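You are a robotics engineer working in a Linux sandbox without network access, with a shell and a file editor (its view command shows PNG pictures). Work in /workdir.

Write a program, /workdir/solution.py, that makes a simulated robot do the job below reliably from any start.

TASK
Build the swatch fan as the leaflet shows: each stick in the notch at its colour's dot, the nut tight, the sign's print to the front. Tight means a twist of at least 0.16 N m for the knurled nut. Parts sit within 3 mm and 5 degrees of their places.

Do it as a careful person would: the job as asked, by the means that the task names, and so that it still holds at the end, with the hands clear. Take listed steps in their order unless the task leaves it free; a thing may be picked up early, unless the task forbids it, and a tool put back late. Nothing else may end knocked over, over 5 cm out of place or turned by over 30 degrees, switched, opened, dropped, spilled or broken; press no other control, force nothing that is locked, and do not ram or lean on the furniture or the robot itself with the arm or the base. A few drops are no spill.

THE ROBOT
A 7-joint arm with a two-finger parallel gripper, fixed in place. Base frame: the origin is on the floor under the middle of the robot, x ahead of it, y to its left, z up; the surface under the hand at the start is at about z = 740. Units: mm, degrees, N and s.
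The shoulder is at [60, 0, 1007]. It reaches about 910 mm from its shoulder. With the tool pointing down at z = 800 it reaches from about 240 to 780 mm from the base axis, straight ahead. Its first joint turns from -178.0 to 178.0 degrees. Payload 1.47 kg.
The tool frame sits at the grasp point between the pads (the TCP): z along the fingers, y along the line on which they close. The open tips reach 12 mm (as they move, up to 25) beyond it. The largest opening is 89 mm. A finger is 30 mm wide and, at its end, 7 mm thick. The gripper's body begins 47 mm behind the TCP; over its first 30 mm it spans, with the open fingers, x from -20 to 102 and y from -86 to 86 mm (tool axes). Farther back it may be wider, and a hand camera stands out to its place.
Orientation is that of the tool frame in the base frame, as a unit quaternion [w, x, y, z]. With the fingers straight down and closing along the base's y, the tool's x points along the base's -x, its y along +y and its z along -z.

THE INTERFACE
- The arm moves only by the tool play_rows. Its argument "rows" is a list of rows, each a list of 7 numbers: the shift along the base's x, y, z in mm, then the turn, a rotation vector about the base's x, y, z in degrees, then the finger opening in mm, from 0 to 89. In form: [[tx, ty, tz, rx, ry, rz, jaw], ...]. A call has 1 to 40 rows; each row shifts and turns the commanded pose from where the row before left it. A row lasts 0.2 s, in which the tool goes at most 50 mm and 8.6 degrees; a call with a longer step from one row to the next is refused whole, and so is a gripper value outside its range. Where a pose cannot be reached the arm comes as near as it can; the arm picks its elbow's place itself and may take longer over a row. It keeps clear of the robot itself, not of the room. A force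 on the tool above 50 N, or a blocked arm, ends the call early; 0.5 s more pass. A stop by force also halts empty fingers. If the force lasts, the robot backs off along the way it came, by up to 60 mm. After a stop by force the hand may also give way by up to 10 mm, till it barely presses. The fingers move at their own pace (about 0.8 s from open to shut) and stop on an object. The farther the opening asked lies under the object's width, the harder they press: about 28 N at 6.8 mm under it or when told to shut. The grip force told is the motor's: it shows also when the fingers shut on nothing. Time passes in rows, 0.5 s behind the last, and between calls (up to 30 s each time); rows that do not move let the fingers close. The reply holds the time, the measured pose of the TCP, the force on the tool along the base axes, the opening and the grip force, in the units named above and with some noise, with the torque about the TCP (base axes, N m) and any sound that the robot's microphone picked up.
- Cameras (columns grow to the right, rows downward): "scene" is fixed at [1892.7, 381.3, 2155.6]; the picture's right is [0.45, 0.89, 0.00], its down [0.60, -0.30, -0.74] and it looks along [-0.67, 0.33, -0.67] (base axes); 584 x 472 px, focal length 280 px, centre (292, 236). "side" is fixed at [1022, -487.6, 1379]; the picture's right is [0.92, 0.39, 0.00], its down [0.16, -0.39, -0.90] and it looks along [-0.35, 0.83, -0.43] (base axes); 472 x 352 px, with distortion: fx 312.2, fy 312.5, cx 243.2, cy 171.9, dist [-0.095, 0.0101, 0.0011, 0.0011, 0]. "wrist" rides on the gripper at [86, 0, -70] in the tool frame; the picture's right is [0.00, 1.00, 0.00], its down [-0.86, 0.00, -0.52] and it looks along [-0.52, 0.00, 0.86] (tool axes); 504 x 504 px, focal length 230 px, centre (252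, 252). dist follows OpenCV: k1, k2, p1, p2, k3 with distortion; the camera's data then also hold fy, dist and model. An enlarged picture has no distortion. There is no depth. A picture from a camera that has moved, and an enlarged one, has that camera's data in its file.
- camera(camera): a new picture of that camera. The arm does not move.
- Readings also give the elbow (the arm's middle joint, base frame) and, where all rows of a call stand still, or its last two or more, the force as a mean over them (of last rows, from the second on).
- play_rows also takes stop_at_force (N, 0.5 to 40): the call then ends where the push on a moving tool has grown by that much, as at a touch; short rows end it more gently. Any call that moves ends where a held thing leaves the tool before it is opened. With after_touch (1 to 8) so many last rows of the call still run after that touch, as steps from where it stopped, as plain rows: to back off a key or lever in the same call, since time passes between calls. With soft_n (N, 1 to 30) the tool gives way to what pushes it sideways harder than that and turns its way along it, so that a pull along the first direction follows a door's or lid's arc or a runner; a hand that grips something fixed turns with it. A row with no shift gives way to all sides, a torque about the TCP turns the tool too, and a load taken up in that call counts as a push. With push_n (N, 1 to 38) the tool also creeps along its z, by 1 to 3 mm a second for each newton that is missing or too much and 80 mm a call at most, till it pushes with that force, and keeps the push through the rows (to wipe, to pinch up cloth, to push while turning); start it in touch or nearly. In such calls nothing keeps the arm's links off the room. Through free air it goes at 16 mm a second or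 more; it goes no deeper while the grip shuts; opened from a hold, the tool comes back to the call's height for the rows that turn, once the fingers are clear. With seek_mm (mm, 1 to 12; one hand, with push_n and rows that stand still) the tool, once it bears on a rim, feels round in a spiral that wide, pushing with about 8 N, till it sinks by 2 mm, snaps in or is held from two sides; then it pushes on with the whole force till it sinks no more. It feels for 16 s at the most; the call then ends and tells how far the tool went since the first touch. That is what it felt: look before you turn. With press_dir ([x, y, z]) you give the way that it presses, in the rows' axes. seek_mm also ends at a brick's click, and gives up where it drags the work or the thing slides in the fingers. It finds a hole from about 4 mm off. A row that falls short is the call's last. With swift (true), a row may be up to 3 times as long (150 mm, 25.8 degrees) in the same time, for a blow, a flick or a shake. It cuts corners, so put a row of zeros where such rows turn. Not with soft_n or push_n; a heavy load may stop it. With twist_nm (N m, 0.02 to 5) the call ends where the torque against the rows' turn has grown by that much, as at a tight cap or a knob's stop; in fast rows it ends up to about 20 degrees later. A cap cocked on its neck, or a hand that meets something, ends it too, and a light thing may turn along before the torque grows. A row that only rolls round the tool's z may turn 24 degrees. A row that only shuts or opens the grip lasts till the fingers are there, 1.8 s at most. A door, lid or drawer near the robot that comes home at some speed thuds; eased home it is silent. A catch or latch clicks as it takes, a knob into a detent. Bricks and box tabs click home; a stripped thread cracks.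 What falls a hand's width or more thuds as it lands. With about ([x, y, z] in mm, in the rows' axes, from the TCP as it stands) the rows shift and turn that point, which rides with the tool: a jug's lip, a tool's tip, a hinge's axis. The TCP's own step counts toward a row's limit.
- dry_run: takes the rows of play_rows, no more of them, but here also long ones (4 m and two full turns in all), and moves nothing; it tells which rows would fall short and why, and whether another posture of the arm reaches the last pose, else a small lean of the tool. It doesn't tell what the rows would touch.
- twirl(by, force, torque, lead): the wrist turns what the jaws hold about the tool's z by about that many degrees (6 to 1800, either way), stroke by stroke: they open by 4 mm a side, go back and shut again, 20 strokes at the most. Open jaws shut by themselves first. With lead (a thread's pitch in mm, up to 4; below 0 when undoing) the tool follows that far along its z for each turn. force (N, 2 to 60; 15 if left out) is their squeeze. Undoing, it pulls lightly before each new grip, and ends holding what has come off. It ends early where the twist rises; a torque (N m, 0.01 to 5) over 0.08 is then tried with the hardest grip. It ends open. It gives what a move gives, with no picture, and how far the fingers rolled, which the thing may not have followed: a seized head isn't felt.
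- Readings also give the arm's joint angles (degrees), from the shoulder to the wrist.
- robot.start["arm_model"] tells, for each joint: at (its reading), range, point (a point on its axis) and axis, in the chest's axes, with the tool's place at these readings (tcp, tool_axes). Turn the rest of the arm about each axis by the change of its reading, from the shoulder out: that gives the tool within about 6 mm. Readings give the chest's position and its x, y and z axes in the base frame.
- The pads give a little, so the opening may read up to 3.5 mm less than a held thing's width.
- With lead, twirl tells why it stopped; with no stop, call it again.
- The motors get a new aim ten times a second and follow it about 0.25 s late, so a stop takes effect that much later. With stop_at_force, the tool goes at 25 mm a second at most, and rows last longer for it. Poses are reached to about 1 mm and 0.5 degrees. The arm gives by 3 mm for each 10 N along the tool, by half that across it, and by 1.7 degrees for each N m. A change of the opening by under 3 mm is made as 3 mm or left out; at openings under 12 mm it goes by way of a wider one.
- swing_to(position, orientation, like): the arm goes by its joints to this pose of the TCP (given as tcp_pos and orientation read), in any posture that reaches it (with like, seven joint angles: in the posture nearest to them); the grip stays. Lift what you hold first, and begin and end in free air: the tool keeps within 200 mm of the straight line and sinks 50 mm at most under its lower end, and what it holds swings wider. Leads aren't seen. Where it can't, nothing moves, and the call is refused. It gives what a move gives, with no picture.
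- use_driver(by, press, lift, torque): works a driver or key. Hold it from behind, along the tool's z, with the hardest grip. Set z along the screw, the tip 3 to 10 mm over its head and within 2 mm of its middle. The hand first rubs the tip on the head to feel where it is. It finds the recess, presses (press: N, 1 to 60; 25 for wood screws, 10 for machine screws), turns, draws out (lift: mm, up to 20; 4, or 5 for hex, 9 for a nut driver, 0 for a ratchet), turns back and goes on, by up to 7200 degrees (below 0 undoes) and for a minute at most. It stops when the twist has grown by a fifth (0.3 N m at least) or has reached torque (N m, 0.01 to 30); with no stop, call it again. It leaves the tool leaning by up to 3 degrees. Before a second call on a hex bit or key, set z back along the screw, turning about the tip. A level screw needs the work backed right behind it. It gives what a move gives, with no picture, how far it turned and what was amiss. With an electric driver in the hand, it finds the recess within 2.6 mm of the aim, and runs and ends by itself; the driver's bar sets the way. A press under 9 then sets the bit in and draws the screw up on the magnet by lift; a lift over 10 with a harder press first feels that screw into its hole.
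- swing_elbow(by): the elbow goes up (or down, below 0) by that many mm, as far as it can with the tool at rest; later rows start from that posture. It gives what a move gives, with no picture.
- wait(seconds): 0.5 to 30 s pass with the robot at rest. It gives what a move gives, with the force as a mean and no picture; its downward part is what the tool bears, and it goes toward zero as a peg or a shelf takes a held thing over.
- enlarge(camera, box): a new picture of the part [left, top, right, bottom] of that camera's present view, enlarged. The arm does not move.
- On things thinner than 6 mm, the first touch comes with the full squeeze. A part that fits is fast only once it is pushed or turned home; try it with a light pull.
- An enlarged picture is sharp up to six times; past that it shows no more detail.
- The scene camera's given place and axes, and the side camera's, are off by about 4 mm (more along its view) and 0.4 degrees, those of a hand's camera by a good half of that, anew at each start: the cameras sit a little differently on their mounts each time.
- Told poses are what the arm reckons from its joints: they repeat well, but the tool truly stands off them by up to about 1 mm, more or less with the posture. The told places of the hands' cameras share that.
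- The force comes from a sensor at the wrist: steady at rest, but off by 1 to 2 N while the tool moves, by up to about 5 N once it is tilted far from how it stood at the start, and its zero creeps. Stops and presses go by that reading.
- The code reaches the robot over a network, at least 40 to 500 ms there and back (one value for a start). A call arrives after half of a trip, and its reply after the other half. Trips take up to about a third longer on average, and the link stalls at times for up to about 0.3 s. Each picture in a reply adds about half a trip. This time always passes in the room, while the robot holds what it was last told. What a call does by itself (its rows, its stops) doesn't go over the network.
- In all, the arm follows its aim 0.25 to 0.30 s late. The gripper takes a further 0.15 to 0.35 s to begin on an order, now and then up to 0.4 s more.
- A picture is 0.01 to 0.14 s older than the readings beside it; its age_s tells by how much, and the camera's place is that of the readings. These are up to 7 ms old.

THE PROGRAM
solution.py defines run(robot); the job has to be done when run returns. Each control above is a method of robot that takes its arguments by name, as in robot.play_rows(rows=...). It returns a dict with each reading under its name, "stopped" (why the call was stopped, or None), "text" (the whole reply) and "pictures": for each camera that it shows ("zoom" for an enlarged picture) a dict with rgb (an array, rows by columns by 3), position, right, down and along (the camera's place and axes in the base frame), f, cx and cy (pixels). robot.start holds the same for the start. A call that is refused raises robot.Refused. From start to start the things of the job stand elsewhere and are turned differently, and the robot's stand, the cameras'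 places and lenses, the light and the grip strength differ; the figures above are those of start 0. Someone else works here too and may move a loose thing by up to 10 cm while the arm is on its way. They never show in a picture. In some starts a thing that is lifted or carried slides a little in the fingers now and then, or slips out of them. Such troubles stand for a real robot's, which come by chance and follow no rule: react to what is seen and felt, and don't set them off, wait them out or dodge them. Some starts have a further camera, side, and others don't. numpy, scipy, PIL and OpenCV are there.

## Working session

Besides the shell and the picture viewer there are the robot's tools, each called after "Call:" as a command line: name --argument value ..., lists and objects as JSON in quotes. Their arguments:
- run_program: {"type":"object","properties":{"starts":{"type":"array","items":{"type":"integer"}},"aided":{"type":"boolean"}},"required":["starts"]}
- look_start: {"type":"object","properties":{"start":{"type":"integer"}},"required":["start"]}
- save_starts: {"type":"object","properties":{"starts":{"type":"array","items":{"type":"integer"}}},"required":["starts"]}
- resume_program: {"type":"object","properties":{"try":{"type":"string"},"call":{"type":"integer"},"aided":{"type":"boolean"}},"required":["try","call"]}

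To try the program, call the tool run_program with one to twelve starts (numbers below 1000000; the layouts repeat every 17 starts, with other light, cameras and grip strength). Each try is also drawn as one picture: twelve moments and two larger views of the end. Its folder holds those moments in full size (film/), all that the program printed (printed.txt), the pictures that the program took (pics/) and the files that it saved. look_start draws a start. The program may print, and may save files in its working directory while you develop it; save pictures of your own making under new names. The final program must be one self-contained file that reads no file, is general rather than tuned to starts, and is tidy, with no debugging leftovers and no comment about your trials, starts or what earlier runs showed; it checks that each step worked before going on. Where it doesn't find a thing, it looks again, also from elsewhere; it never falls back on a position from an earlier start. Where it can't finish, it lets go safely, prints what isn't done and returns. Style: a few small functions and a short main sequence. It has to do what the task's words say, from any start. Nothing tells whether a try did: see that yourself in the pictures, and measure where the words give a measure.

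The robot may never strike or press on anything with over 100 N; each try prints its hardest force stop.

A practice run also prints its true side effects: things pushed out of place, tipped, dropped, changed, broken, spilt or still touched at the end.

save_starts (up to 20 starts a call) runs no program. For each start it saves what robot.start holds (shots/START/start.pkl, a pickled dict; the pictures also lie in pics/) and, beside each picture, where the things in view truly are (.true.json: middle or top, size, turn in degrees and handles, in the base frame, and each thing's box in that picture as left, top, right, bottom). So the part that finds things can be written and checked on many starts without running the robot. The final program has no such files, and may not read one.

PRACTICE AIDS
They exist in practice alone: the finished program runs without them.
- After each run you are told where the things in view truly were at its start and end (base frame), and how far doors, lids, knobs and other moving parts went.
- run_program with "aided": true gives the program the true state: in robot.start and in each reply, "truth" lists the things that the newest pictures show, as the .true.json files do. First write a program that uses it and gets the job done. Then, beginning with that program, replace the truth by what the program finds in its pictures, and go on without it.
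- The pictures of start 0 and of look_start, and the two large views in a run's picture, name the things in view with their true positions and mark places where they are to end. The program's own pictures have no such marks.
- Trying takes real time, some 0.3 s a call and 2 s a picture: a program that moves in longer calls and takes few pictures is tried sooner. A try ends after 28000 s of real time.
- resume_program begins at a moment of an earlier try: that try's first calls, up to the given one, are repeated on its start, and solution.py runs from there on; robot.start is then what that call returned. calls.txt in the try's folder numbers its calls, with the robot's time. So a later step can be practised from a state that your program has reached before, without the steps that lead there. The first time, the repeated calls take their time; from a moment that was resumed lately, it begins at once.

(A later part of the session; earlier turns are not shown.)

```bash
cd /workdir && cat src/g_stand.py src/h_take.py
```

```text
# ------------------------------------------------------------------ the stand

def over_post(bench, stand, roll, height):
    return hand_at((*stand[:2, 3], bench.travel + height), bench.arm.outward(stand) + 180 + roll)


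def upright(pose):
    return level(pose[:3, 3], bearing(pose[:3, 0]))


def find_stand(bench):
    """Finds the stand in the overviews, and makes sure of it from close above."""
    for _ in range(6):
        sighting = bench.likeliest(STAND)
        if sighting is None:
            bench.sweep()
            continue
        bench.arm.swing(over_post(bench, sighting.pose, 0, 70))
        found = bench.spot(bench.look(sighting.pose[:3, 3], 150), STAND)
        log('stand', sighting.share, np.array([f.share for f in found[:3]]))  #DEV
        if found and found[0].share > 0.55 - 0.015 * bench.fanned:
            return upright(found[0].pose)
        bench.note_miss(STAND, sighting)
        bench.look_over(sighting.pose[:3, 3])
    raise Trouble("the stand is not to be found")


def feel_post(bench):
    """How much higher the post's top is than it seems, from a light touch with one fingertip."""
    arm = bench.arm
    error = arm.feel(hand_at(carry(bench.stand, (0, 0, POST + TIP)), bearing(arm.pose[:3, 1]) - 90) @ frame((0, 4.5, 0)), 9)
    arm.rise(bench.travel)
    if abs(error) > 7.5:
        raise Trouble("the fingers do not feel its post")
    return error


def measure_stand(bench):
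    """Looks at the stand from four sides and feels for its post, which also sets the camera's mount right."""
    bench.mount[:] = 0
    bench.stand, views, poses = find_stand(bench), [], []
    bench.last_place = bench.stand[:3, 3]
    for roll, height in ((-135, 50), (-45, 15), (45, 50), (135, 15)):
        bench.arm.swing(over_post(bench, bench.stand, roll, height))
        views.append(bench.look(bench.stand[:3, 3], 105))
        found = bench.spot(views[-1], STAND)
        if not found or found[0].share < 0.45 or apart(found[0].pose[:3, 3], bench.stand[:3, 3]) > 20:
            bench.emptied.append((bench.stand[:3, 3], len(bench.views)))
            raise Trouble("it is no longer where it was seen")
        poses.append(found[0].pose)
    middle = np.mean([pose[:3, 3] for pose in poses], axis=0)
    bench.mount[:3] += np.mean([(middle - pose[:3, 3]) @ view.told[:3, :3] for view, pose in zip(views, poses)], axis=0)
    mount_slack = (3, 3, 3, 0.3, 0.3, 0.3)
    bench.stand, share = fit(views, STAND.shape, level(middle, bearing(poses[-1][:3, 0])), (3, 3, 2, 0, 0, 1), 2.0, mount_slack)
    log('calib', share, bench.stand[:3, 3], bearing(bench.stand[:3, 0]), bench.mount)  #DEV
    if share < 0.5:
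        raise Trouble("the views of it do not agree")
    error = feel_post(bench)
    bench.mount[:3] += error * views[0].told[2, :3]
    bench.stand, share = fit(views, STAND.shape, shifted(bench.stand, z=error), (1, 1, 0, 0, 0, 1), 1.0, mount_slack)
    bench.table = bench.stand[2, 3] - PLATE
    bench.tints = np.array([dot_tint(views, bench.stand, number) for number in range(12)])
    log('calib', share, bench.stand[:3, 3], bearing(bench.stand[:3, 0]), bench.mount, [(fit([v], STAND.shape, bench.stand, (2, 2, 1, 0, 0, 1), 1.0)[0] - bench.stand)[:3, 3].round(2).tolist() for v in views])  #DEV


def check_stand(bench, middle):
    """Measures the stand again from where the hand is, so that the arm's own errors drop out; False if it had moved."""
    pose, share = fit([bench.look(carry(bench.stand, middle), 95)], STAND.shape, bench.stand, (1.5, 1.5, 0, 0, 0, 1), 1.5)
    log('  stand', round(share, 2), pose[:3, 3] - bench.stand[:3, 3], round(bearing(pose[:3, 0]) - bearing(bench.stand[:3, 0]), 2))  #DEV
    if share > 0.45 - 0.017 * bench.fanned:
        bench.stand = pose
        return True
    bench.emptied.append((bench.stand[:3, 3], len(bench.views)))
    bench.look_over(bench.stand[:3, 3])
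    found = find_stand(bench)
    bench.stand = shifted(found, z=bench.stand[2, 3] - found[2, 3])
    return False


def obstacles(bench):
    """Points on the stand: its post, plate, slot and notches, and the sticks that it holds."""
    points = [(0, 0, z) for z in range(10, int(POST) + 1, 10)] + [(x, y, -3) for x in (-110, -55, 0, 55, 110) for y in (-72, 0)]
    points += [(x, SLOT_Y + y, SLOT_RIM - 3) for x in range(-50, 51, 10) for y in (-7, 7)]
    for number in range(12):
        seat = level((0, 0, SEAT + 4 * number), notch_angle(number))
        points += list(carry(seat, list(product((81, 95), (-8, 8), (6,)))))
        if number < bench.fanned:
            points += list(carry(seat, list(product(range(-8, 137, 12), (-5, 5), (0,)))))
    return carry(bench.stand, points)


def blocked(points, hand, jaw):
    """How many of some points the gripper would come near."""
    local, boxes = carry(np.linalg.inv(hand), points)[:, None], hand_boxes(jaw)
    return int(((local > boxes[:, 0] - 2) & (local < boxes[:, 1] + 2)).all(2).any(1).sum())


# ------------------------------------------------------------------ taking things

Held = namedtuple("Held", "kind grip source plain")     # grip: its pose in the tool frame; plain: fit to be mounted
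FLIP = frame((0, 0, -4), (180, 0, 0))                   # turns a stick over where it lies
ON_TIP = frame((136, 0, -2), (0, 70, 0)) @ frame((-136, 0, 2))     # stands it on its tip, about to fall back face up


def opening(kind):
    return kind.width + 12


def hover(bench, hand, extra=0.0):
    """The pose back along the fingers from which the hand may travel."""
    return hand @ frame((0, 0, (bench.travel + extra - hand[2, 3]) / hand[2, 2]))


def grasps(kind, pose):
    """The ways to take a thing: the hand's pose, its lean, what speaks against it, and whether the thing can be mounted so."""
    def hand(along, turn, lean):
        tips = hand_at((along, 0, 3 * np.sin(np.radians(lean)) - kind.bite), turn, lean)
        return (face if askew(face) else upright(face)) @ tips @ frame((0, 0, -TIP))

    tipped, flipped = kind in RINGS and slant(pose) > 25, kind is STICK and pose[2, 2] < 0
    face = pose @ FLIP if flipped else pose
    if tipped:
        face = level(carry(pose, kind.middle) + (0, 0, kind.bite - 4), bearing(-pose[:3, 2]))
    if flipped and not askew(pose):
        yield hand(76, 180, 55), 55, 0, False           # held so, it can be turned end over end
    turns = range(0, 360, 15) if kind in RINGS and not tipped else (0,) if tipped and slant(pose) < 80 else (0, 180)
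    for (rank, along), turn, lean in product(enumerate((52, 40, 64, 76, 28, 88) if kind is STICK else (0,)), turns, (0, 12, 24, 34)):
        plain = kind is SIGN or not (lean or tipped or flipped or (kind is STICK and (turn or rank > 1)))
        yield hand(along, turn, lean), lean, lean / 8 + rank / 3 + (not plain), plain


def grasp_for(bench, kind, sighting):
    """The best pose of the hand that takes a thing, and whether it can be mounted from there."""
    arm, pose, stand, options = bench.arm, sighting.pose, obstacles(bench), []
    above, far = sighting.view.from_above(carry(pose, kind.middle)[2], 1.0), apart(pose[:3, 3], arm.shoulder) > 520
    sides = np.arange(2, 17, 2) + kind.width / 2
    fingertips, corners = list(product(range(-14, 15, 2), np.r_[sides, -sides], (TIP,))), ((0, 15, TIP), (0, -15, TIP), (100, 0, -47))
    for hand, lean, cost, plain in grasps(kind, pose):
        roll, hits = (bearing(hand[:3, 1]) - 90 - arm.outward(pose)) % 360 - 180, blocked(stand, hand, opening(kind))
        cost += abs(roll) / 900 + 0.5 * far * (not lean) * max(0, np.cos(np.radians(roll))) + 3 * (hits > 0) + hits / 10
        cost += sum((cdist(carry(hand, corners), carry(other, corners)) < 11).sum() for other in bench.shunned)
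        if kind in RINGS or (kind is STICK and not on_rails(bench, pose)):
            cost += 3 * above.busy(carry(hand, fingertips))
        options.append((cost, hand, plain))
    for _, hand, plain in sorted(options, key=lambda option: option[0]):
        if arm.reaches(hand, hover(bench, hand)):
            return hand, plain
    return None, False


def quarter_turn(arm):
    """Rolls the hand by a quarter turn, toward the middle of the wrist's range."""
    arm.swing(arm.pose @ frame(turn=(0, 0, -90 if arm.joints[6] > 0 else 90)))


def ink(view, pose, spots):
    """The share of some spots of a thing that are printed dark."""
    points = carry(pose, list(spots))
    return np.mean(sample(view.rgb, view.pixels(points)[None])[0].sum(1) < 0.62 * view.colour(points, 80).sum())


def labelled(view, stick):
    return ink(view, stick, product(np.arange(22, 59, 0.5), np.arange(-3, 3.1, 0.5), (0,))) > 0.02


def print_forward(view, sign):
    """The sign's pose so turned that its print looks along -y, from a view of one of its faces."""
    side = np.sign(carry(np.linalg.inv(sign), view.pose[:3, 3])[1])
    printed = ink(view, sign, product(range(-36, 37), (2 * side,), range(-20, -5))) > 0.06
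    return upright(sign if printed == (side < 0) else sign @ level((0, 0, 0), 180))


def on_rails(bench, stick):
    return -2 < stick[2, 3] - bench.table - STICK.top < 5 and slant(stick) < 2 and apart(stick[:3, 3], bench.stand[:3, 3]) > 115


def beyond_doubt(bench, kind, sighting):
    """Whether one view tells enough: the thing is plain to see, lies as it was laid out, and has given no trouble."""
    return (kind is not SIGN and bench.last_place is None and sighting.share > (0.78 if kind in ROLLERS else 0.7)
            and (kind is not STICK or (on_rails(bench, sighting.pose) and labelled(sighting.view, sighting.pose))))


def sight(bench, kind, notch, middle):
    """A close look for a thing; where that leaves a doubt, it is also looked at from a second side."""
    views = [bench.look(middle, kind.size + 16)]
    found = [close for close in bench.spot(views[0], kind) if close.notch == notch]
    if not (found and beyond_doubt(bench, kind, found[0])):
        quarter_turn(bench.arm)
        views.append(bench.look(middle, kind.size + 16))
        seen = [close for view in views for strewn in {False, kind is not SIGN} for close in bench.spot(view, kind, strewn)]
        fits = [fit(views, kind.shape, close.pose, slack_of(kind, True), reach) for close in seen if close.notch == notch for reach in (2, 5)]
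        found = [Sighting(share, pose, views[0], notch) for pose, share in sorted(fits, key=lambda result: -result[1])]
    elif kind is STICK:
        eye = views[0].on_plane(views[0].pixels(found[0].pose[:3, 3]), bench.table + STICK.top)
        found = [found[0]._replace(pose=level(eye, bearing(found[0].pose[:3, 0])))]
    log('sight', kind.name, notch, middle, [(round(f.share, 2), f.pose[:3, 3], round(bearing(f.pose[:3, 0]), 1), round(slant(f.pose))) for f in found[:2]])  #DEV
    if not found or found[0].share < (0.65 if kind in ROLLERS else 0.55):
        bench.views += views
        return None
    pose = found[0].pose
    if kind is STICK and not any(labelled(view, pose) for view in views):
        pose = pose @ FLIP
    return found[0]._replace(pose=print_forward(views[1], pose) if kind is SIGN else pose)


def locate(bench, kind, notch):
    """Goes above a thing and sights it from close by; where it is not, it looks around and then all over."""
    sweeps = bench.sweeps
    for tries in range(9):
        sighting = bench.likeliest(kind, notch)
        if sighting is None or (tries == 4 and bench.sweeps == sweeps):
            if bench.sweeps == sweeps + 2:
                break
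            bench.sweep()
            continue
        middle, (hand, _) = carry(sighting.pose, kind.middle), grasp_for(bench, kind, sighting)
        log('guess', round(sighting.share, 2), sighting.pose[:3, 3], round(slant(sighting.pose)), hand is not None)  #DEV
        if hand is None:
            bench.note_miss(kind, sighting)
            continue
        close = None
        try:
            bench.arm.swing(hover(bench, hand))
            bench.arm.grip(opening(kind))
            close = sight(bench, kind, notch, middle)
        finally:
            if not close:
                bench.note_miss(kind, sighting)
        if close:
            return close
        bench.look_over(middle)
    raise Trouble("it is not to be found within reach")


def holding(bench, kind):
    return max(kind.width - 4, 0.7) < bench.arm.reading["grip_width"] < kind.width + 1.5


def reach_down(bench, kind, hand):
    """Lowers the open fingers round a thing; False if a touch leaves them too high for a grip."""
    arm = bench.arm
    if np.linalg.norm(turn_between(arm.pose, hand)) > 12:
        arm.swing(hover(bench, hand))
    arm.move(hand @ frame((0, 0, -kind.bite - 14)), pace=5, touch=5)
    return arm.ease_to(hand) < kind.bite - min(kind.height / 3, 3)


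def take(bench, kind, notch):
    """Finds a thing, grips it and lifts it."""
    arm, sighting = bench.arm, locate(bench, kind, notch)
    pose, (hand, plain) = sighting.pose, grasp_for(bench, kind, sighting)
    bench.last_place = pose[:3, 3]
    bench.emptied.append((pose[:3, 3], len(bench.views)))
    if hand is None:
        raise Trouble("it lies out of reach")
    if not reach_down(bench, kind, hand):
        bench.shunned.append(hand)
        raise Trouble("something is in the fingers' way")
    arm.grip(max(kind.width - 8, 0))
    if not holding(bench, kind):
        arm.grip(opening(kind))
        raise Trouble("the fingers missed it")
    if kind in RINGS and plain:
        pose = shifted(hand, *(pose - hand)[:3, 3]) @ frame(turn=(0, 180, 0))
    grip = np.linalg.inv(arm.pose) @ pose
    grip[1, 3] = 0
    bench.held, bench.outdated = Held(kind, grip, sighting._replace(pose=pose), plain), len(bench.views)
    if kind is STICK and plain and on_rails(bench, pose):
        bench.free_places.append(pose)
    if arm.move(shifted(arm.pose, z=16), pace=4):
        arm.move(hover(bench, arm.pose, max(kind.height - kind.bite, 0) + 40 * (askew(pose) or not plain)))
    if not holding(bench, kind):
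        raise Trouble("it slipped from the fingers")


def release(bench, margin=7):
    """Opens the fingers a little, and draws them up."""
    arm, (kind, grip, _, _) = bench.arm, bench.held
    arm.grip(kind.width + margin)
    bench.last_place, bench.held = carry(arm.pose @ grip, kind.middle), None
    arm.move(shifted(arm.pose, z=12), pace=4)
    arm.rise(bench.travel)


def resting_hands(bench):
    """Poses of the hand that would set down what it holds, the best first; a thing with the wrong side up is tipped over."""
    arm, (kind, grip, source, _) = bench.arm, bench.held
    if kind is SIGN:
        return [source.pose @ np.linalg.inv(grip)]
    if kind is STICK:
        plate = [bench.stand @ level((102 * side, -28, 4), 90 + 90 * side) for side in (-1, 1)]
        places = [place for place in sorted(bench.free_places, key=lambda place: apart(place[:3, 3], source.pose[:3, 3])) + plate
                  if arm.reaches(hand_at(carry(place, (60, 0, 20)), bearing(place[:3, 0])))]
        if source.pose[2, 2] < 0:
            places = [place @ ON_TIP for place in plate] + [place @ FLIP for place in places]
        hands = [hand for place in places if (hand := place @ np.linalg.inv(grip))[2, 2] < -0.5]
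    else:
        lean, hands = np.clip((np.degrees(np.arctan2(grip[0, 2], -grip[2, 2])) + 60) % 180 - 60, 0, 55), []
        for turn, x in product((0, 45, -45, 90, -90), (-76, 76)):
            spot = carry(bench.stand, (x, -36, kind.height / 2 - 2))
            hand = hand_at((0, 0, 0), bearing(spot - arm.shoulder) + 180 + turn, lean)
            hands.append(shifted(hand, *(spot - carry(hand @ grip, kind.middle))))
    return sorted(hands, key=lambda hand: blocked(obstacles(bench), shifted(hand, z=6), opening(kind)))


def set_aside(bench):
    """Puts what the hand holds where it can be taken plainly, and notes that as the place to look for it first."""
    arm, (kind, grip, source, _) = bench.arm, bench.held
    for hand in resting_hands(bench):
        above = shifted(hand, z=bench.travel + 60 - hand[2, 3])
        if arm.reaches(hand, above):
            arm.swing(above)
            if arm.move(shifted(hand, z=16), pace=5, touch=5):
                arm.ease_to(hand, 1)
            release(bench, 12)
            bench.look_over(bench.last_place)
            if kind is not STICK or not askew(hand @ grip):
                bench.set_down = [Sighting(1.3, upright(hand @ grip), bench.views[-1], source.notch)]
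            return
    raise Trouble("there is no place to set it down")


def fetch(bench, kind, notch=None):
    """Takes a thing so that it can be mounted."""
    for _ in range(4):
        if not bench.held:
            take(bench, kind, notch)
        if bench.held.plain:
            return
        set_aside(bench)
    raise Trouble("it does not come to lie handily")


def measure_held(bench):
    """Sees how the thing sits in the fingers now."""
    arm, (kind, grip, _, _) = bench.arm, bench.held
    if not holding(bench, kind):
        raise Trouble("it slipped from the fingers")
    expected, shape = arm.pose @ grip, stick_shape(34) if kind is STICK else kind.shape
    if kind is SIGN:                # seen end on, it does not show how deep it sits
        view = bench.look(carry(expected, (30 * np.sign(grip[0, 0]), 0, -8)), 32)
        slack, others = (1.5, 0.7, 0, 0.3, 0.3, 0.3), ((0, 0), (0.8, 0), (-0.8, 0))
    else:
        view = bench.look(carry(expected, (6 if kind is STICK else 0, 0, 0)), kind.width / 2 + 18)
        slack, others = (2, 1, 2, 0, 2, 0.7 if kind is STICK else 0), ((0, 0), (0, -4))
    fits = [fit([view], shape, expected @ frame((x, y, z)), slack, 1.5) for x in (0, -2, 2, -4, 4, -6, 6) for y, z in others]
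    pose, _ = max(fits, key=lambda result: result[1] - 0.005 * np.linalg.norm(result[0] - expected))
    pose, share = fit([view], shape, pose, slack, 1.0)
    change = np.linalg.inv(expected) @ pose  #DEV
    log('  held', round(share, 2), change[:3, 3], turn_between(np.eye(4), change))  #DEV
    if share < 0.35:
        raise Trouble("it cannot be made out in the fingers")
    bench.held = bench.held._replace(grip=np.linalg.inv(arm.pose) @ pose)
```

```bash
cd /workdir && cat src/i_mount.py src/j_run.py src/z_main.py src/rec.py; cat mkres.py; cat mains/drop.py
```

```text
# ------------------------------------------------------------------ building

Part = namedtuple("Part", "name kind bottom notch")     # bottom: the height of its underside over the plate
STICKS = [Part(f"the {colour} stick", STICK, SEAT + 4 * notch, notch) for notch, colour in enumerate(COLOURS)]
STACK = [Part("the collar", COLLAR, 0, None), *STICKS, Part("the cover disc", DISC, 60, None),
         Part("the washer", WASHER, 65, None), Part("the nut", NUT, 74, None)]
NUT_DOWN = 67.2


def seat_of(bench, part, bottom):
    """The pose of a part over its place, with its underside that high; a ring is turned as suits the wrist."""
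    top = bottom + part.kind.height
    if part.kind is SIGN:
        return bench.stand @ frame((0, SLOT_Y, top))
    if part.kind is STICK:
        return bench.stand @ level((0, 0, top), notch_angle(part.notch))
    outward = bench.arm.outward(bench.stand) - bearing(bench.stand[:3, 0])
    return bench.stand @ level((0, 0, top), next(yaw for yaw in (90, 130, 50, 170, 10) if abs((yaw - outward) % 360 - 180) < 130))


def hand_for(bench, part, bottom):
    return seat_of(bench, part, bottom) @ np.linalg.inv(bench.held.grip)


def seated(bench, part):
    """Whether the camera sees a part in its place."""
    arm, kind, seat = bench.arm, part.kind, seat_of(bench, part, part.bottom)
    above = hand_at((*carry(seat, (52 if kind is STICK else 0, 0, 0))[:2], bench.travel), bearing(seat[:3, 0]))
    if np.linalg.norm((arm.pose - above)[:3, 3]) > 15:
        arm.swing(above)
    view = bench.look(carry(seat, kind.middle), kind.size + 10)
    shape = kind.shape[np.linalg.norm(kind.shape[:, :2], axis=1) > (12 if kind is STICK else 5)]    # the post hides a hole, and eyes look alike
    fits = [fit([view], shape, seat @ frame((x, 0, 0)), (1, 1, 1, 1, 1, 0 if kind in RINGS else 2), 1.5) for x in (0, -0.8, 0.8)]
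    pose, share = max(fits, key=lambda result: result[1])
    off = np.linalg.inv(seat) @ pose  #DEV
    log('  seated', round(share, 2), off[:3, 3], turn_between(np.eye(4), off), kind is STICK and notch_for(view, pose, bench.tints))  #DEV
    return share > 0.35 and np.linalg.norm((pose - seat)[:3, 3]) < 2.5 and np.linalg.norm(turn_between(seat, pose)) < 4


def onto_post(bench, part):
    """Brings the hole of what the hand holds over the post, and a little way down it; where it meets the top, it tries a little aside."""
    arm = bench.arm
    for x, y in ((0, 0), (0, 0), (0.6, 0), (-0.6, 0), (0, 0.6), (0, -0.6)):
        if apart(arm.pose[:3, 3], hand_for(bench, part, POST)[:3, 3]) > 3 or arm.pose[2, 3] > bench.travel + 30:
            arm.swing(hand_for(bench, part, POST + 16))
        measure_held(bench)
        if not check_stand(bench, (0, -10, 0)):
            continue
        bench.stand = shifted(bench.stand, x, y)
        if arm.move(hand_for(bench, part, POST + 8), pace=4) and arm.move(hand_for(bench, part, POST + 3), pace=2.5):
            arm.move(hand_for(bench, part, POST - 6), pace=1, touch=2.5)
        reached = arm.pose[2, 3] - hand_for(bench, part, POST)[2, 3]
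        log('  entry', round(reached, 1), arm.pose[:3, 3] - hand_for(bench, part, POST - 6)[:3, 3], arm.reading['force'])  #DEV
        if reached < -3.5:
            return
        arm.move(shifted(arm.pose, z=16 - reached), pace=5)
    raise Trouble("its hole does not find the post")


def thread(bench, part):
    """Slides a part down the post, and lets it go when the fingertips or the part itself are just over its place."""
    arm, kind = bench.arm, part.kind
    fetch(bench, kind, part.notch)
    onto_post(bench, part)
    end = hand_for(bench, part, part.bottom + max(TIP - bench.held.grip[2, 3] - kind.height, 0) + 0.5)
    end[2, 3] = max(end[2, 3], bench.stand[2, 3] + POST - 47 + 2)          # the gripper's body stays over the post
    if arm.pose[2, 3] > end[2, 3] + 9:
        arm.move(shifted(end, z=8), pace=5, touch=6)
    left = arm.ease_to(end, 3)
    log('  down', arm.pose[:3, 3] - end[:3, 3], arm.reading['force'])  #DEV
    if holding(bench, kind) and left > 3.5:
        raise Trouble("it does not go down to its place")
    release(bench)


def before_slot(bench, part):
    """Holds the sign a little in front of its slot, and measures the stand from there."""
    arm = bench.arm
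    for _ in range(3):
        if arm.pose[2, 3] > bench.travel - 10:
            arm.swing(hand_for(bench, part, POST + 16))
        arm.move(shifted(hand_for(bench, part, SLOT_RIM + 22), *(-14 * bench.stand[:3, 1])), pace=5, touch=5)
        if check_stand(bench, (0, -40, 0)):
            return
    raise Trouble("the slot cannot be made out")


def feel_sign(bench, part):
    """Sets the sign lightly on the slot's front wall, which tells how deep it sits in the fingers."""
    arm = bench.arm
    lower = arm.feel(shifted(hand_for(bench, part, SLOT_RIM), *(-5.5 * bench.stand[:3, 1])), 12)
    log('  feel', round(lower, 1))  #DEV
    arm.move(shifted(arm.pose, z=8), pace=4)
    if lower < -6:
        raise Trouble("it does not meet the slot's wall")
    bench.held = bench.held._replace(grip=np.linalg.inv(arm.pose) @ shifted(arm.pose @ bench.held.grip, z=-lower))


def into_slot(bench, part):
    """Stands the sign in its slot; where it meets the rim, it tries a little farther along."""
    arm = bench.arm
    fetch(bench, SIGN)
    before_slot(bench, part)
    feel_sign(bench, part)
    for along in (0, 0, 1, -1, 0, 2, -2):
        before_slot(bench, part)
        measure_held(bench)
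        for bottom, pace, touch in ((SLOT_RIM + 9, 4, 5), (SLOT_RIM + 3, 2.5, 5), (-1, 1, 3)):
            arm.move(shifted(hand_for(bench, part, bottom), *(along * bench.stand[:3, 0])), pace=pace, touch=touch)
        left = arm.pose[2, 3] - hand_for(bench, part, 0)[2, 3]
        log('  slot', round(left, 1), arm.pose[:3, 3] - hand_for(bench, part, 0)[:3, 3], arm.reading['force'], arm.reading['torque'])  #DEV
        if left < 5:
            return release(bench)
        arm.move(shifted(arm.pose, z=8), pace=4)
    raise Trouble("it does not find the slot")


def build_in(bench, part):
    """Puts one part in its place, and makes sure that it is there."""
    dropped_there = bench.last_place is not None and not bench.held and apart(bench.last_place, carry(seat_of(bench, part, 0), part.kind.middle)) < 20
    if not (dropped_there and seated(bench, part)):
        (into_slot if part.kind is SIGN else thread)(bench, part)
        if not seated(bench, part):
            raise Trouble("it is not seen in its place")
    bench.fanned += part.kind is STICK


def tighten(bench, nut):
    """Turns the nut down the post till the wrist feels the twist, and sees that it has come down on the washer."""
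    arm, tight = bench.arm, nut._replace(bottom=NUT_DOWN)
    bottom = next((bottom for bottom in (nut.bottom, nut.bottom - 3, NUT_DOWN) if seated(bench, nut._replace(bottom=bottom))), None)
    if bottom is None:
        raise Trouble("the nut is not seen on the post")
    seat = seat_of(bench, nut, bottom)
    hand = hand_at(carry(seat, (0, 0, TIP - NUT.bite + 1)), bearing(seat[:3, 0]))
    arm.swing(hover(bench, hand))
    arm.grip(opening(NUT))
    if not reach_down(bench, NUT, hand):
        raise Trouble("something is in the fingers' way")
    for _ in range(5):
        arm.reading = bench.robot.twirl(by=1800, force=15, torque=TWIST, lead=1.0)
        if stop := arm.reading["stopped"]:
            break
    arm.grip(opening(NUT))
    arm.rise(bench.travel)
    if "torque asked for" not in str(stop):
        raise Trouble(stop or "the twist does not rise")
    if not seated(bench, tight):
        raise Trouble("the nut is not seen down on the washer")


# ------------------------------------------------------------------ the job

def recover(bench):
    """After a trouble: gets clear, sets down what the fingers still hold, and looks where that is now."""
    arm, held = bench.arm, bench.held
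    if held and arm.reading["grip_width"] < arm.jaw + 0.7:
        bench.last_place, bench.held = carry(arm.pose @ held.grip, held.kind.middle), None
    arm.rise(bench.travel + 20)
    if bench.held and held.kind is not SIGN:
        set_aside(bench)
    elif bench.last_place is not None and not bench.held:
        bench.look_over(bench.last_place, (-1, 0, 1))


def attempt(bench, name, step, *details):
    """Does a step, and begins it anew after a trouble; False if it never works."""
    bench.begin_step()
    log('==', name)  #DEV
    for again in range(8):
        try:
            if again:
                recover(bench)
            step(bench, *details)
            checkpoint(bench, name)  #DEV
            return True
        except (Trouble, bench.robot.Refused) as trouble:
            print(f"Trouble with {name}: {trouble}")
            log('TROUBLE', name, trouble)  #DEV
    return False


def leave(bench):
    """Sets down what the hand still holds, and takes the open hand up and clear."""
    try:
        if bench.held:
            bench.arm.rise(bench.travel + 20)
            set_aside(bench)
    except (Trouble, bench.robot.Refused) as trouble:
        print(f"Trouble with setting a part down: {trouble}")
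    bench.arm.rise(bench.travel + 80)
    if not bench.held:
        bench.arm.grip(89)


def run(robot):
    robot = Rec(robot)  #DEV
    bench = Bench(robot)
    steps = [("the stand", measure_stand), *[(part.name, build_in, part) for part in STACK],
             ("tightening the nut", tighten, STACK[-1]), ("the sign", build_in, Part("the sign", SIGN, 0, None))]
    while steps and attempt(bench, *steps[0]):
        steps.pop(0)
    leave(bench)
    print("Not done: " + ", ".join(step[0] for step in steps) if steps else "The swatch fan is built.")


import pickle as _pk, time as _tm
_LOG=open('log.txt','w')
def log(*a): print(*a,file=_LOG,flush=True)
class Rec:
    def __init__(s,r):
        s.r=r; s.start=r.start; s.Refused=r.Refused; s.n=0; s.f=open('calls.pkl','wb'); s.t0=_tm.time(); s.dump('start',{},r.start)
    def dump(s,name,kw,out):
        o=dict(out); o['pictures']={}
        for k,v in out.get('pictures',{}).items():
            fn=f'p{s.n:04d}_{k}.png'; cv2.imwrite(fn,v['rgb'][:,:,::-1]); o['pictures'][k]={**{a:b for a,b in v.items() if a!='rgb'},'file':fn}
        _pk.dump((s.n,name,kw,o),s.f); s.f.flush()
    def __getattr__(s,name):
        def call(**kw):
            s.n+=1
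            short={k:(v if k!='rows' else (len(v),np.round(np.sum(v,0)[:6],1).tolist(),v[-1][6])) for k,v in kw.items() if k not in('orientation','like','position','camera')}
            try: out=getattr(s.r,name)(**kw)
            except s.Refused as e: log(f'#{s.n}',name,kw if name=='swing_to' else short,'REFUSED',e); raise
            s.dump(name,kw,out)
            if 'tcp_pos' in out:
                extra=[l for l in out['text'].split('\n') if l.split(':')[0] not in('time','tcp_pos','orientation','force','mean force','torque','grip_width','finger_force','joint angles','elbow','chest position','chest axes',"joints allow a turn about the tool's z of")]
                log(f'#{s.n}',f"{out['time']}s/{_tm.time()-s.t0:.0f}",name,short,out['tcp_pos'],[int(j) for j in out['joint angles']],'F',out['force'],'w',out['grip_width'],out['finger_force'],' | '.join(extra)[:400])
            else: log(f'#{s.n}',name,short)
            return out
        return call
def checkpoint(bench,name):
    _pk.dump({k:getattr(bench,k) for k in ('mount','table','stand','tints','free_places','emptied','fanned','sweeps')}|{'held':bench.held and (bench.held.kind.name,)+tuple(bench.held[1:]),'jaw':bench.arm.jaw,'ov':[v.n for v in bench.views]},open(f'ck{bench.robot.n}.pkl','wb')); log('==',name,'@',bench.robot.n)
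_pic=Bench.picture
def _picture(s,*a):
    v=_pic(s,*a); v.n=s.robot.n; return v
Bench.picture=_picture
def restore(robot,d,n,state=None):
    d='/workdir/runs/'+d; cs=[]
    with open(d+'/calls.pkl','rb') as f:
        while True:
            try: cs.append(_pk.load(f))
            except EOFError: break
    def pic(p): return dict(p,rgb=cv2.imread(d+'/'+p['file'])[:,:,::-1].copy())
    now=robot.wait(seconds=0.5); st=dict(cs[0][3]); st['pictures']={k:pic(v) for k,v in st['pictures'].items()}
    robot.start=st; b=Bench(robot)
    state=state or _pk.load(open(f'{d}/ck{n}.pkl','rb'))
    for k in ('mount','table','stand','tints','free_places','emptied','fanned','sweeps'): setattr(b,k,state.get(k,getattr(b,k)))
    for m,name,kw,o in cs:
        if 'tcp_pos' in o: b.arm.reading=o
        if m in state.get('ov',()): b.views.append(view_of(pic(o['pictures']['zoom']),b.arm.pose,max(b.arm.reading['grip_width'],0),b.mount)); b.views[-1].n=m
    b.arm.reading=now; b.arm.jaw=state['jaw']
    if state['held']: b.held=Held({k.name:k for k in (COLLAR,STICK,DISC,WASHER,NUT,SIGN)}[state['held'][0]],*state['held'][1:])
    return b
np.set_printoptions(precision=2,suppress=True,linewidth=170,legacy='1.25')
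def snap(bench):
    if 'side' in bench.robot.start['pictures']:
        p=bench.robot.start['pictures']['side']; d=bench.arm.pose[:3,3]-p['position']; z=d@p['along']; u=d@p['right']/z*p['f']+p['cx']; v=d@p['down']/z*p['f']+p['cy']
        try: bench.robot.enlarge(camera='side',box=[int(u-45),int(v-45),int(u+45),int(v+45)])
        except Exception as e: log(e)
import sys,glob,re,os
d,call,name=sys.argv[1],int(sys.argv[2]),sys.argv[3]; count=int(sys.argv[4]) if len(sys.argv)>4 else 1
ck=max(k for k in (int(re.search(r'ck(\d+)',f).group(1)) for f in glob.glob(f'runs/{d}/ck*.pkl')) if k<=call)
open('mains/res.py','w').write(f'''

def run(robot):
    robot = Rec(robot)
    bench = restore(robot, {d!r}, {ck})
    bench.arm.jaw = bench.arm.reading['grip_width']
    steps = [*[(part.name, build_in, part) for part in STACK], ("tightening the nut", tighten, STACK[-1]), ("the sign", build_in, Part("the sign", SIGN, 0, None))]
    i = [s[0] for s in steps].index({name!r}); first=[{call!=ck}]
    def step(bench, *a):
        if first and first.pop():
            bench.last_place = carry(bench.arm.pose, (0, 0, 20)); raise Trouble('resumed')
        return steps[i][1](bench, *a)
    ok = attempt(bench, steps[i][0], step, steps[i][2])
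    for s in steps[i+1:i+{count}]: ok = ok and attempt(bench, *s)
    leave(bench); print(ok)
''')
os.system('./build.sh mains/res.py')


_onto=onto_post
_rng=None
_done=set()
def onto_post(bench,part):
    arm=bench.arm
    if part.name not in _done and _rng.random()<(0.22 if part.kind is STICK else 0.5):
        _done.add(part.name)
        goal=hand_for(bench,part,POST+16); here=arm.pose; share=_rng.choice([0.0,0.3,0.6,0.8,0.9])
        mid=here.copy(); mid[:3,3]+=share*(goal[:3,3]-here[:3,3])
        mid=level(mid[:3,3],share*turn_between(here,goal)[2])@level(-here[:3,3])@here
        try: arm.swing(mid)
        except Trouble: pass
        jaw=arm.jaw; log('INJECT',part.name,share,arm.pose[:3,3])
        d=(goal[:3,3]-here[:3,3]); d=d/np.linalg.norm(d)*min(12,(1-share)*np.linalg.norm(d)/4)
        arm.reading=bench.robot.play_rows(rows=[[*d.tolist(),0,0,0,part.kind.width+5]]*3)
        arm.grip(jaw)
        raise Trouble('injected drop')
    _done.add(part.name)
    return _onto(bench,part)


def run(robot):
    global _rng
    _rng=np.random.default_rng(int(robot.start['pictures']['wrist']['rgb'].sum()))
    robot = Rec(robot)  #DEV
    bench = Bench(robot)
    steps = [("the stand", measure_stand), *[(part.name, build_in, part) for part in STACK],
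             ("tightening the nut", tighten, STACK[-1]), ("the sign", build_in, Part("the sign", SIGN, 0, None))]
    while steps and attempt(bench, *steps[0]):
        steps.pop(0)
    leave(bench)
    print("Not done: " + ", ".join(step[0] for step in steps) if steps else "The swatch fan is built.")
```

```bash
cd /workdir && ls runs | tail -14 && ls runs/023_start75 | head -20 && ls runs/023_start75/film && cat lg.sh sub.py && grep -n "== the sign" runs/023_start75/log.txt && sed -n '/== the sign/,+40p' runs/023_start75/log.txt | cut -c1-220
```

```text
021_start64
021_start65
021_start67
022_start54
023_start68
023_start70
023_start71
023_start72
023_start74
023_start75
023_start76
023_start77
023_start79
023_start83
calls.pkl
calls.txt
ck108.pkl
ck128.pkl
ck150.pkl
ck170.pkl
ck192.pkl
ck214.pkl
ck242.pkl
ck264.pkl
ck290.pkl
ck310.pkl
ck330.pkl
ck352.pkl
ck382.pkl
ck402.pkl
ck41.pkl
ck422.pkl
ck433.pkl
ck88.pkl
00_0s.png
01_58s.png
02_145s.png
03_211s.png
04_330s.png
05_506s.png
06_775s.png
07_1093s.png
08_1346s.png
09_1571s.png
10_1939s.png
11_2337s.png
#!/bin/sh
# lg.sh run from-pattern lines
sed -n "/$2/,\$p" runs/$1/log.txt | head -${3:-30} | sed -E 's/stop_at_force/saf/; s/play_rows //; s/, -?0\.[0-4], -?0\.[0-4], -?0\.[0-4]\]/]/; s/\[-?[0-9]+, -?[0-9]+, -?[0-9]+, -?[0-9]+, -?[0-9]+, -?[0-9]+, -?[0-9]+\] //; s/the force on the tool changed by as much.*/touch/; s/.rows.: //; s/s\/[0-9]+ /s /; s/enlarge.*/pic/' | cut -c1-${4:-170}
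def sub(f,a,b):
    s=open('/workdir/src/'+f).read(); assert s.count(a)==1,(f,a,s.count(a)); open('/workdir/src/'+f,'w').write(s.replace(a,b))
def block(f,start,end,new):
    s=open('/workdir/src/'+f).read(); a=s.index(start); b=s.index(end,a+1) if end else len(s); open('/workdir/src/'+f,'w').write(s[:a]+new+s[b:])
598:== the sign
== the sign
guess 0.88 [ 375.84 -362.81  781.15] 0 True
#434 981.3s/1733 swing_to {} [375.2, -363.7, 874.7] [-46, 8, -2, 122, 0, 49, 44] F [-0.2, -0.6, -0.1] w 36.5 0.0 
#435 983.0s/1734 play_rows {'rows': (2, [0.0, 0.0, 0.0, 0.0, 0.0, 0.0], 16.0)} [375.4, -363.1, 874.5] [-46, 8, -2, 122, 0, 49, 44] F [0.3, -0.3, -0.3] w 16.5 0.0 
#436 enlarge {'box': [167, 129, 336, 298]}
#437 986.2s/1737 swing_to {} [375.2, -363.6, 874.4] [-51, 9, 2, 122, 0, 49, -45] F [0.0, -0.4, -0.3] w 16.5 0.1 
#438 enlarge {'box': [166, 127, 335, 296]}
sight sign None [ 375.77 -362.77  766.15] [(0.9, array([ 375.68, -362.7 ,  781.34]), 86.5, 1), (0.9, array([ 375.68, -362.7 ,  781.34]), 86.5, 1)]
#439 989.9s/1740 swing_to {} [376.1, -362.8, 874.8] [-43, 8, -6, 122, 1, 49, 43] F [0.2, -0.2, -0.3] w 16.5 0.0 
#440 992.8s/1742 play_rows {'rows': (11, [-0.4, 0.1, -54.3, -0.1, -0.1, 0.0], 16.0), 'stop_at_force': 5} [375.8, -362.7, 820.6] [-46, 14, -2, 124, 0, 40, 43] F [0.1, -0.5, -0.2] w 16.5 0.0 
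#441 997.3s/1744 play_rows {'rows': (19, [-0.1, 0.0, -29.1, -0.2, -0.1, -0.0], 16.0), 'stop_at_force': 3} [375.9, -362.7, 792.2] [-46, 17, -2, 126, 0, 35, 43] F [-0.1, -0.3, -0.4] w 16.5 0.0 
#442 998.8s/1746 play_rows {'rows': (2, [0.0, 0.0, 0.0, 0.0, 0.0, 0.0], 0.0)} [375.9, -362.7, 792.4] [-46, 17, -2, 126, 0, 35, 43] F [0.0, -0.3, -0.4] w 4.0 25.9 
#443 1000.3s/1748 play_rows {'rows': (4, [0.0, 0.0, 16.0, 0.0, 0.0, 0.0], 0.0)} [375.4, -362.9, 808.1] [-46, 15, -2, 125, 0, 38, 44] F [0.3, -0.3, -0.6] w 4.0 26.0 
#444 1001.5s/1750 play_rows {'rows': (3, [0.0, 0.5, 85.7, 0.0, 0.0, 0.0], 0.0)} [375.7, -361.8, 893.5] [-45, 6, -3, 121, 0, 51, 44] F [0.2, -0.2, -0.8] w 4.0 25.5 
#445 1003.2s/1751 swing_to {} [454.2, -187.6, 896.6] [-33, -1, 7, 131, 0, 49, 14] F [2.1, 3.2, 0.6] w 0.0 20.5 stopped: the held thing left the tool; the commanded pose is now the measured one
TROUBLE the sign the held thing left the tool; the commanded pose is now the measured one
#446 1004.1s/1752 play_rows {'rows': (1, [0.0, 0.0, 18.0, 0.0, 0.0, 0.0], 0.0)} [450.0, -195.9, 914.9] [-33, -3, 6, 129, 0, 53, 14] F [0.2, -0.2, -0.2] w 0.0 20.7 
#447 1005.1s/1753 play_rows {'rows': (2, [0.0, 0.0, 0.0, 0.0, 0.0, 0.0], 0.0)} [450.1, -196.2, 914.7] [-33, -3, 6, 129, 0, 53, 15] F [0.0, -0.4, -0.2] w 0.0 20.9 
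#448 1006.7s/1754 swing_to {} [340.1, -216.4, 951.9] [-35, -33, -4, 154, 2, 43, -9] F [0.1, -0.2, -0.3] w 0.0 20.9 
#449 swing_to {'position': [231.58085936081835, -236.74511721493988, 989.5999999999999], 'like': [-47.202451170628485, -63.97027271857405, -18.01360475159427, 167.53841700426526, 0.6498979079182492, 48.766251580683914, -
#450 1009.1s/1756 play_rows {'rows': (4, [-108.5, -20.3, 37.7, -8.6, -12.7, 5.3], 0.0)} [232.2, -236.9, 989.9] [-22, -76, -38, 165, -34, 56, -7] F [0.0, -0.4, -0.3] w 0.0 20.6 
#451 enlarge {'box': [27, 24, 285, 282]}
#452 1011.4s/1758 swing_to {} [382.1, -152.9, 988.9] [-24, -31, 0, 144, 0, 56, 0] F [0.0, -0.2, -0.3] w 0.0 20.7 
#453 enlarge {'box': [100, 0, 406, 306]}
#454 1013.3s/1760 swing_to {} [351.4, 15.9, 989.4] [-2, -63, 16, 167, -2, 48, 35] F [0.2, -0.3, -0.5] w 0.0 21.2 
#455 enlarge {'box': [218, 23, 476, 281]}
guess 0.7 [ 460.08 -107.08  782.03] 1 True
#456 1020.0s/1769 swing_to {} [405.5, -46.4, 931.3] [-11, -32, 6, 157, -2, 40, 16] F [0.0, -0.2, 0.0] w 0.0 21.1 
#457 1021.6s/1771 swing_to {} [460.5, -107.2, 874.5] [-12, -3, -2, 136, 0, 46, -2] F [0.1, -0.1, 0.0] w 0.0 20.6 
#458 1023.1s/1771 play_rows {'rows': (2, [0.0, 0.0, 0.0, 0.0, 0.0, 0.0], 16.0)} [460.3, -106.9, 874.5] [-12, -3, -2, 136, 0, 46, -2] F [-0.1, -0.2, 0.0] w 16.0 0.0 
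#459 enlarge {'box': [168, 130, 337, 299]}
#460 1026.3s/1774 swing_to {} [460.3, -106.7, 874.6] [-14, -3, 0, 136, 0, 46, 87] F [-0.3, -0.3, -0.6] w 16.0 0.0 
#461 enlarge {'box': [168, 128, 338, 298]}
sight sign None [ 460.05 -107.23  767.03] [(0.5, array([ 456.02, -110.32,  781.74]), 167.1, 1), (0.47, array([ 459.68, -111.2 ,  781.9 ]), 167.2, 0)]
#462 1028.3s/1776 play_rows {'rows': (2, [0.0, 0.0, 40.0, 0.0, 0.0, 0.0], 16.0)} [460.1, -106.5, 915.0] [-14, -7, 0, 133, 0, 53, 87] F [-0.1, -0.4, -0.6] w 16.0 0.2 
#463 1030.0s/1777 play_rows {'rows': (2, [0.0, 0.0, 0.0, 0.0, 0.0, 0.0], 0.0)} [460.2, -106.7, 914.1] [-14, -6, 0, 133, 0, 52, 87] F [0.2, -0.4, -0.3] w 0.0 22.7 
#464 1032.6s/1779 swing_to {} [382.4, -86.3, 989.7] [-14, -36, 0, 148, 0, 58, 0] F [0.2, -0.2, -0.3] w 0.0 22.7 
#465 enlarge {'box': [101, 0, 406, 305]}
guess 0.69 [ 460.48 -102.13  780.99] 0 True
#466 1037.7s/1786 swing_to {} [432.3, -96.7, 931.8] [14, -15, -27, 136, -8, 57, 79] F [-0.1, 0.0, -0.3] w 0.0 22.4 
#467 1039.4s/1788 swing_to {} [457.6, -101.9, 903.6] [29, -2, -43, 128, -2, 59, 119] F [-0.2, -0.5, -0.2] w 0.0 22.9 
```

View /workdir/start0/pics/000_side.png

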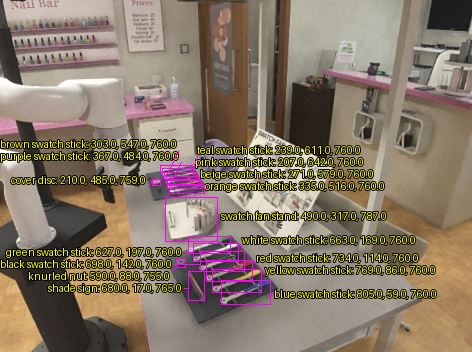

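```bash
cd /workdir && python3 -c "
import cv2,numpy as np
d='runs/023_start75/'
ims=[cv2.imread(d+f'p{n:04d}_zoom.png') for n in (436,438,453,451)]
ims=[cv2.resize(i,(504,504)) for i in ims]
cv2.imwrite('v/a.png',np.vstack([np.hstack(ims[:2]),np.hstack(ims[2:])]))"; grep -l "TROUBLE the sign" runs/*/log.txt; grep -h "TROUBLE" runs/02[13]*/log.txt | cut -c1-110 | sort | uniq -c | sort -rn | head -40
```

```text
runs/014_start28/log.txt
runs/021_start63/log.txt
runs/023_start68/log.txt
runs/023_start75/log.txt
      9 TROUBLE the collar the arm did not get there
      7 TROUBLE the sign it is not to be found within reach
      4 TROUBLE the collar something is in the fingers' way
      3 TROUBLE the sign it slipped from the fingers
      2 TROUBLE the stand it is no longer where it was seen
      2 TROUBLE the collar the fingers missed it
      2 TROUBLE the collar it is not to be found within reach
      1 TROUBLE the sign the held thing left the tool; the commanded pose is now the measured one
      1 TROUBLE the red stick it does not go down to its place
      1 TROUBLE the nut the fingers missed it
      1 TROUBLE the nut its hole does not find the post
      1 TROUBLE the cover disc it slipped from the fingers
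      1 TROUBLE the collar the held thing left the tool; the commanded pose is now the measured one
      1 TROUBLE the blue stick something is in the fingers' way
```

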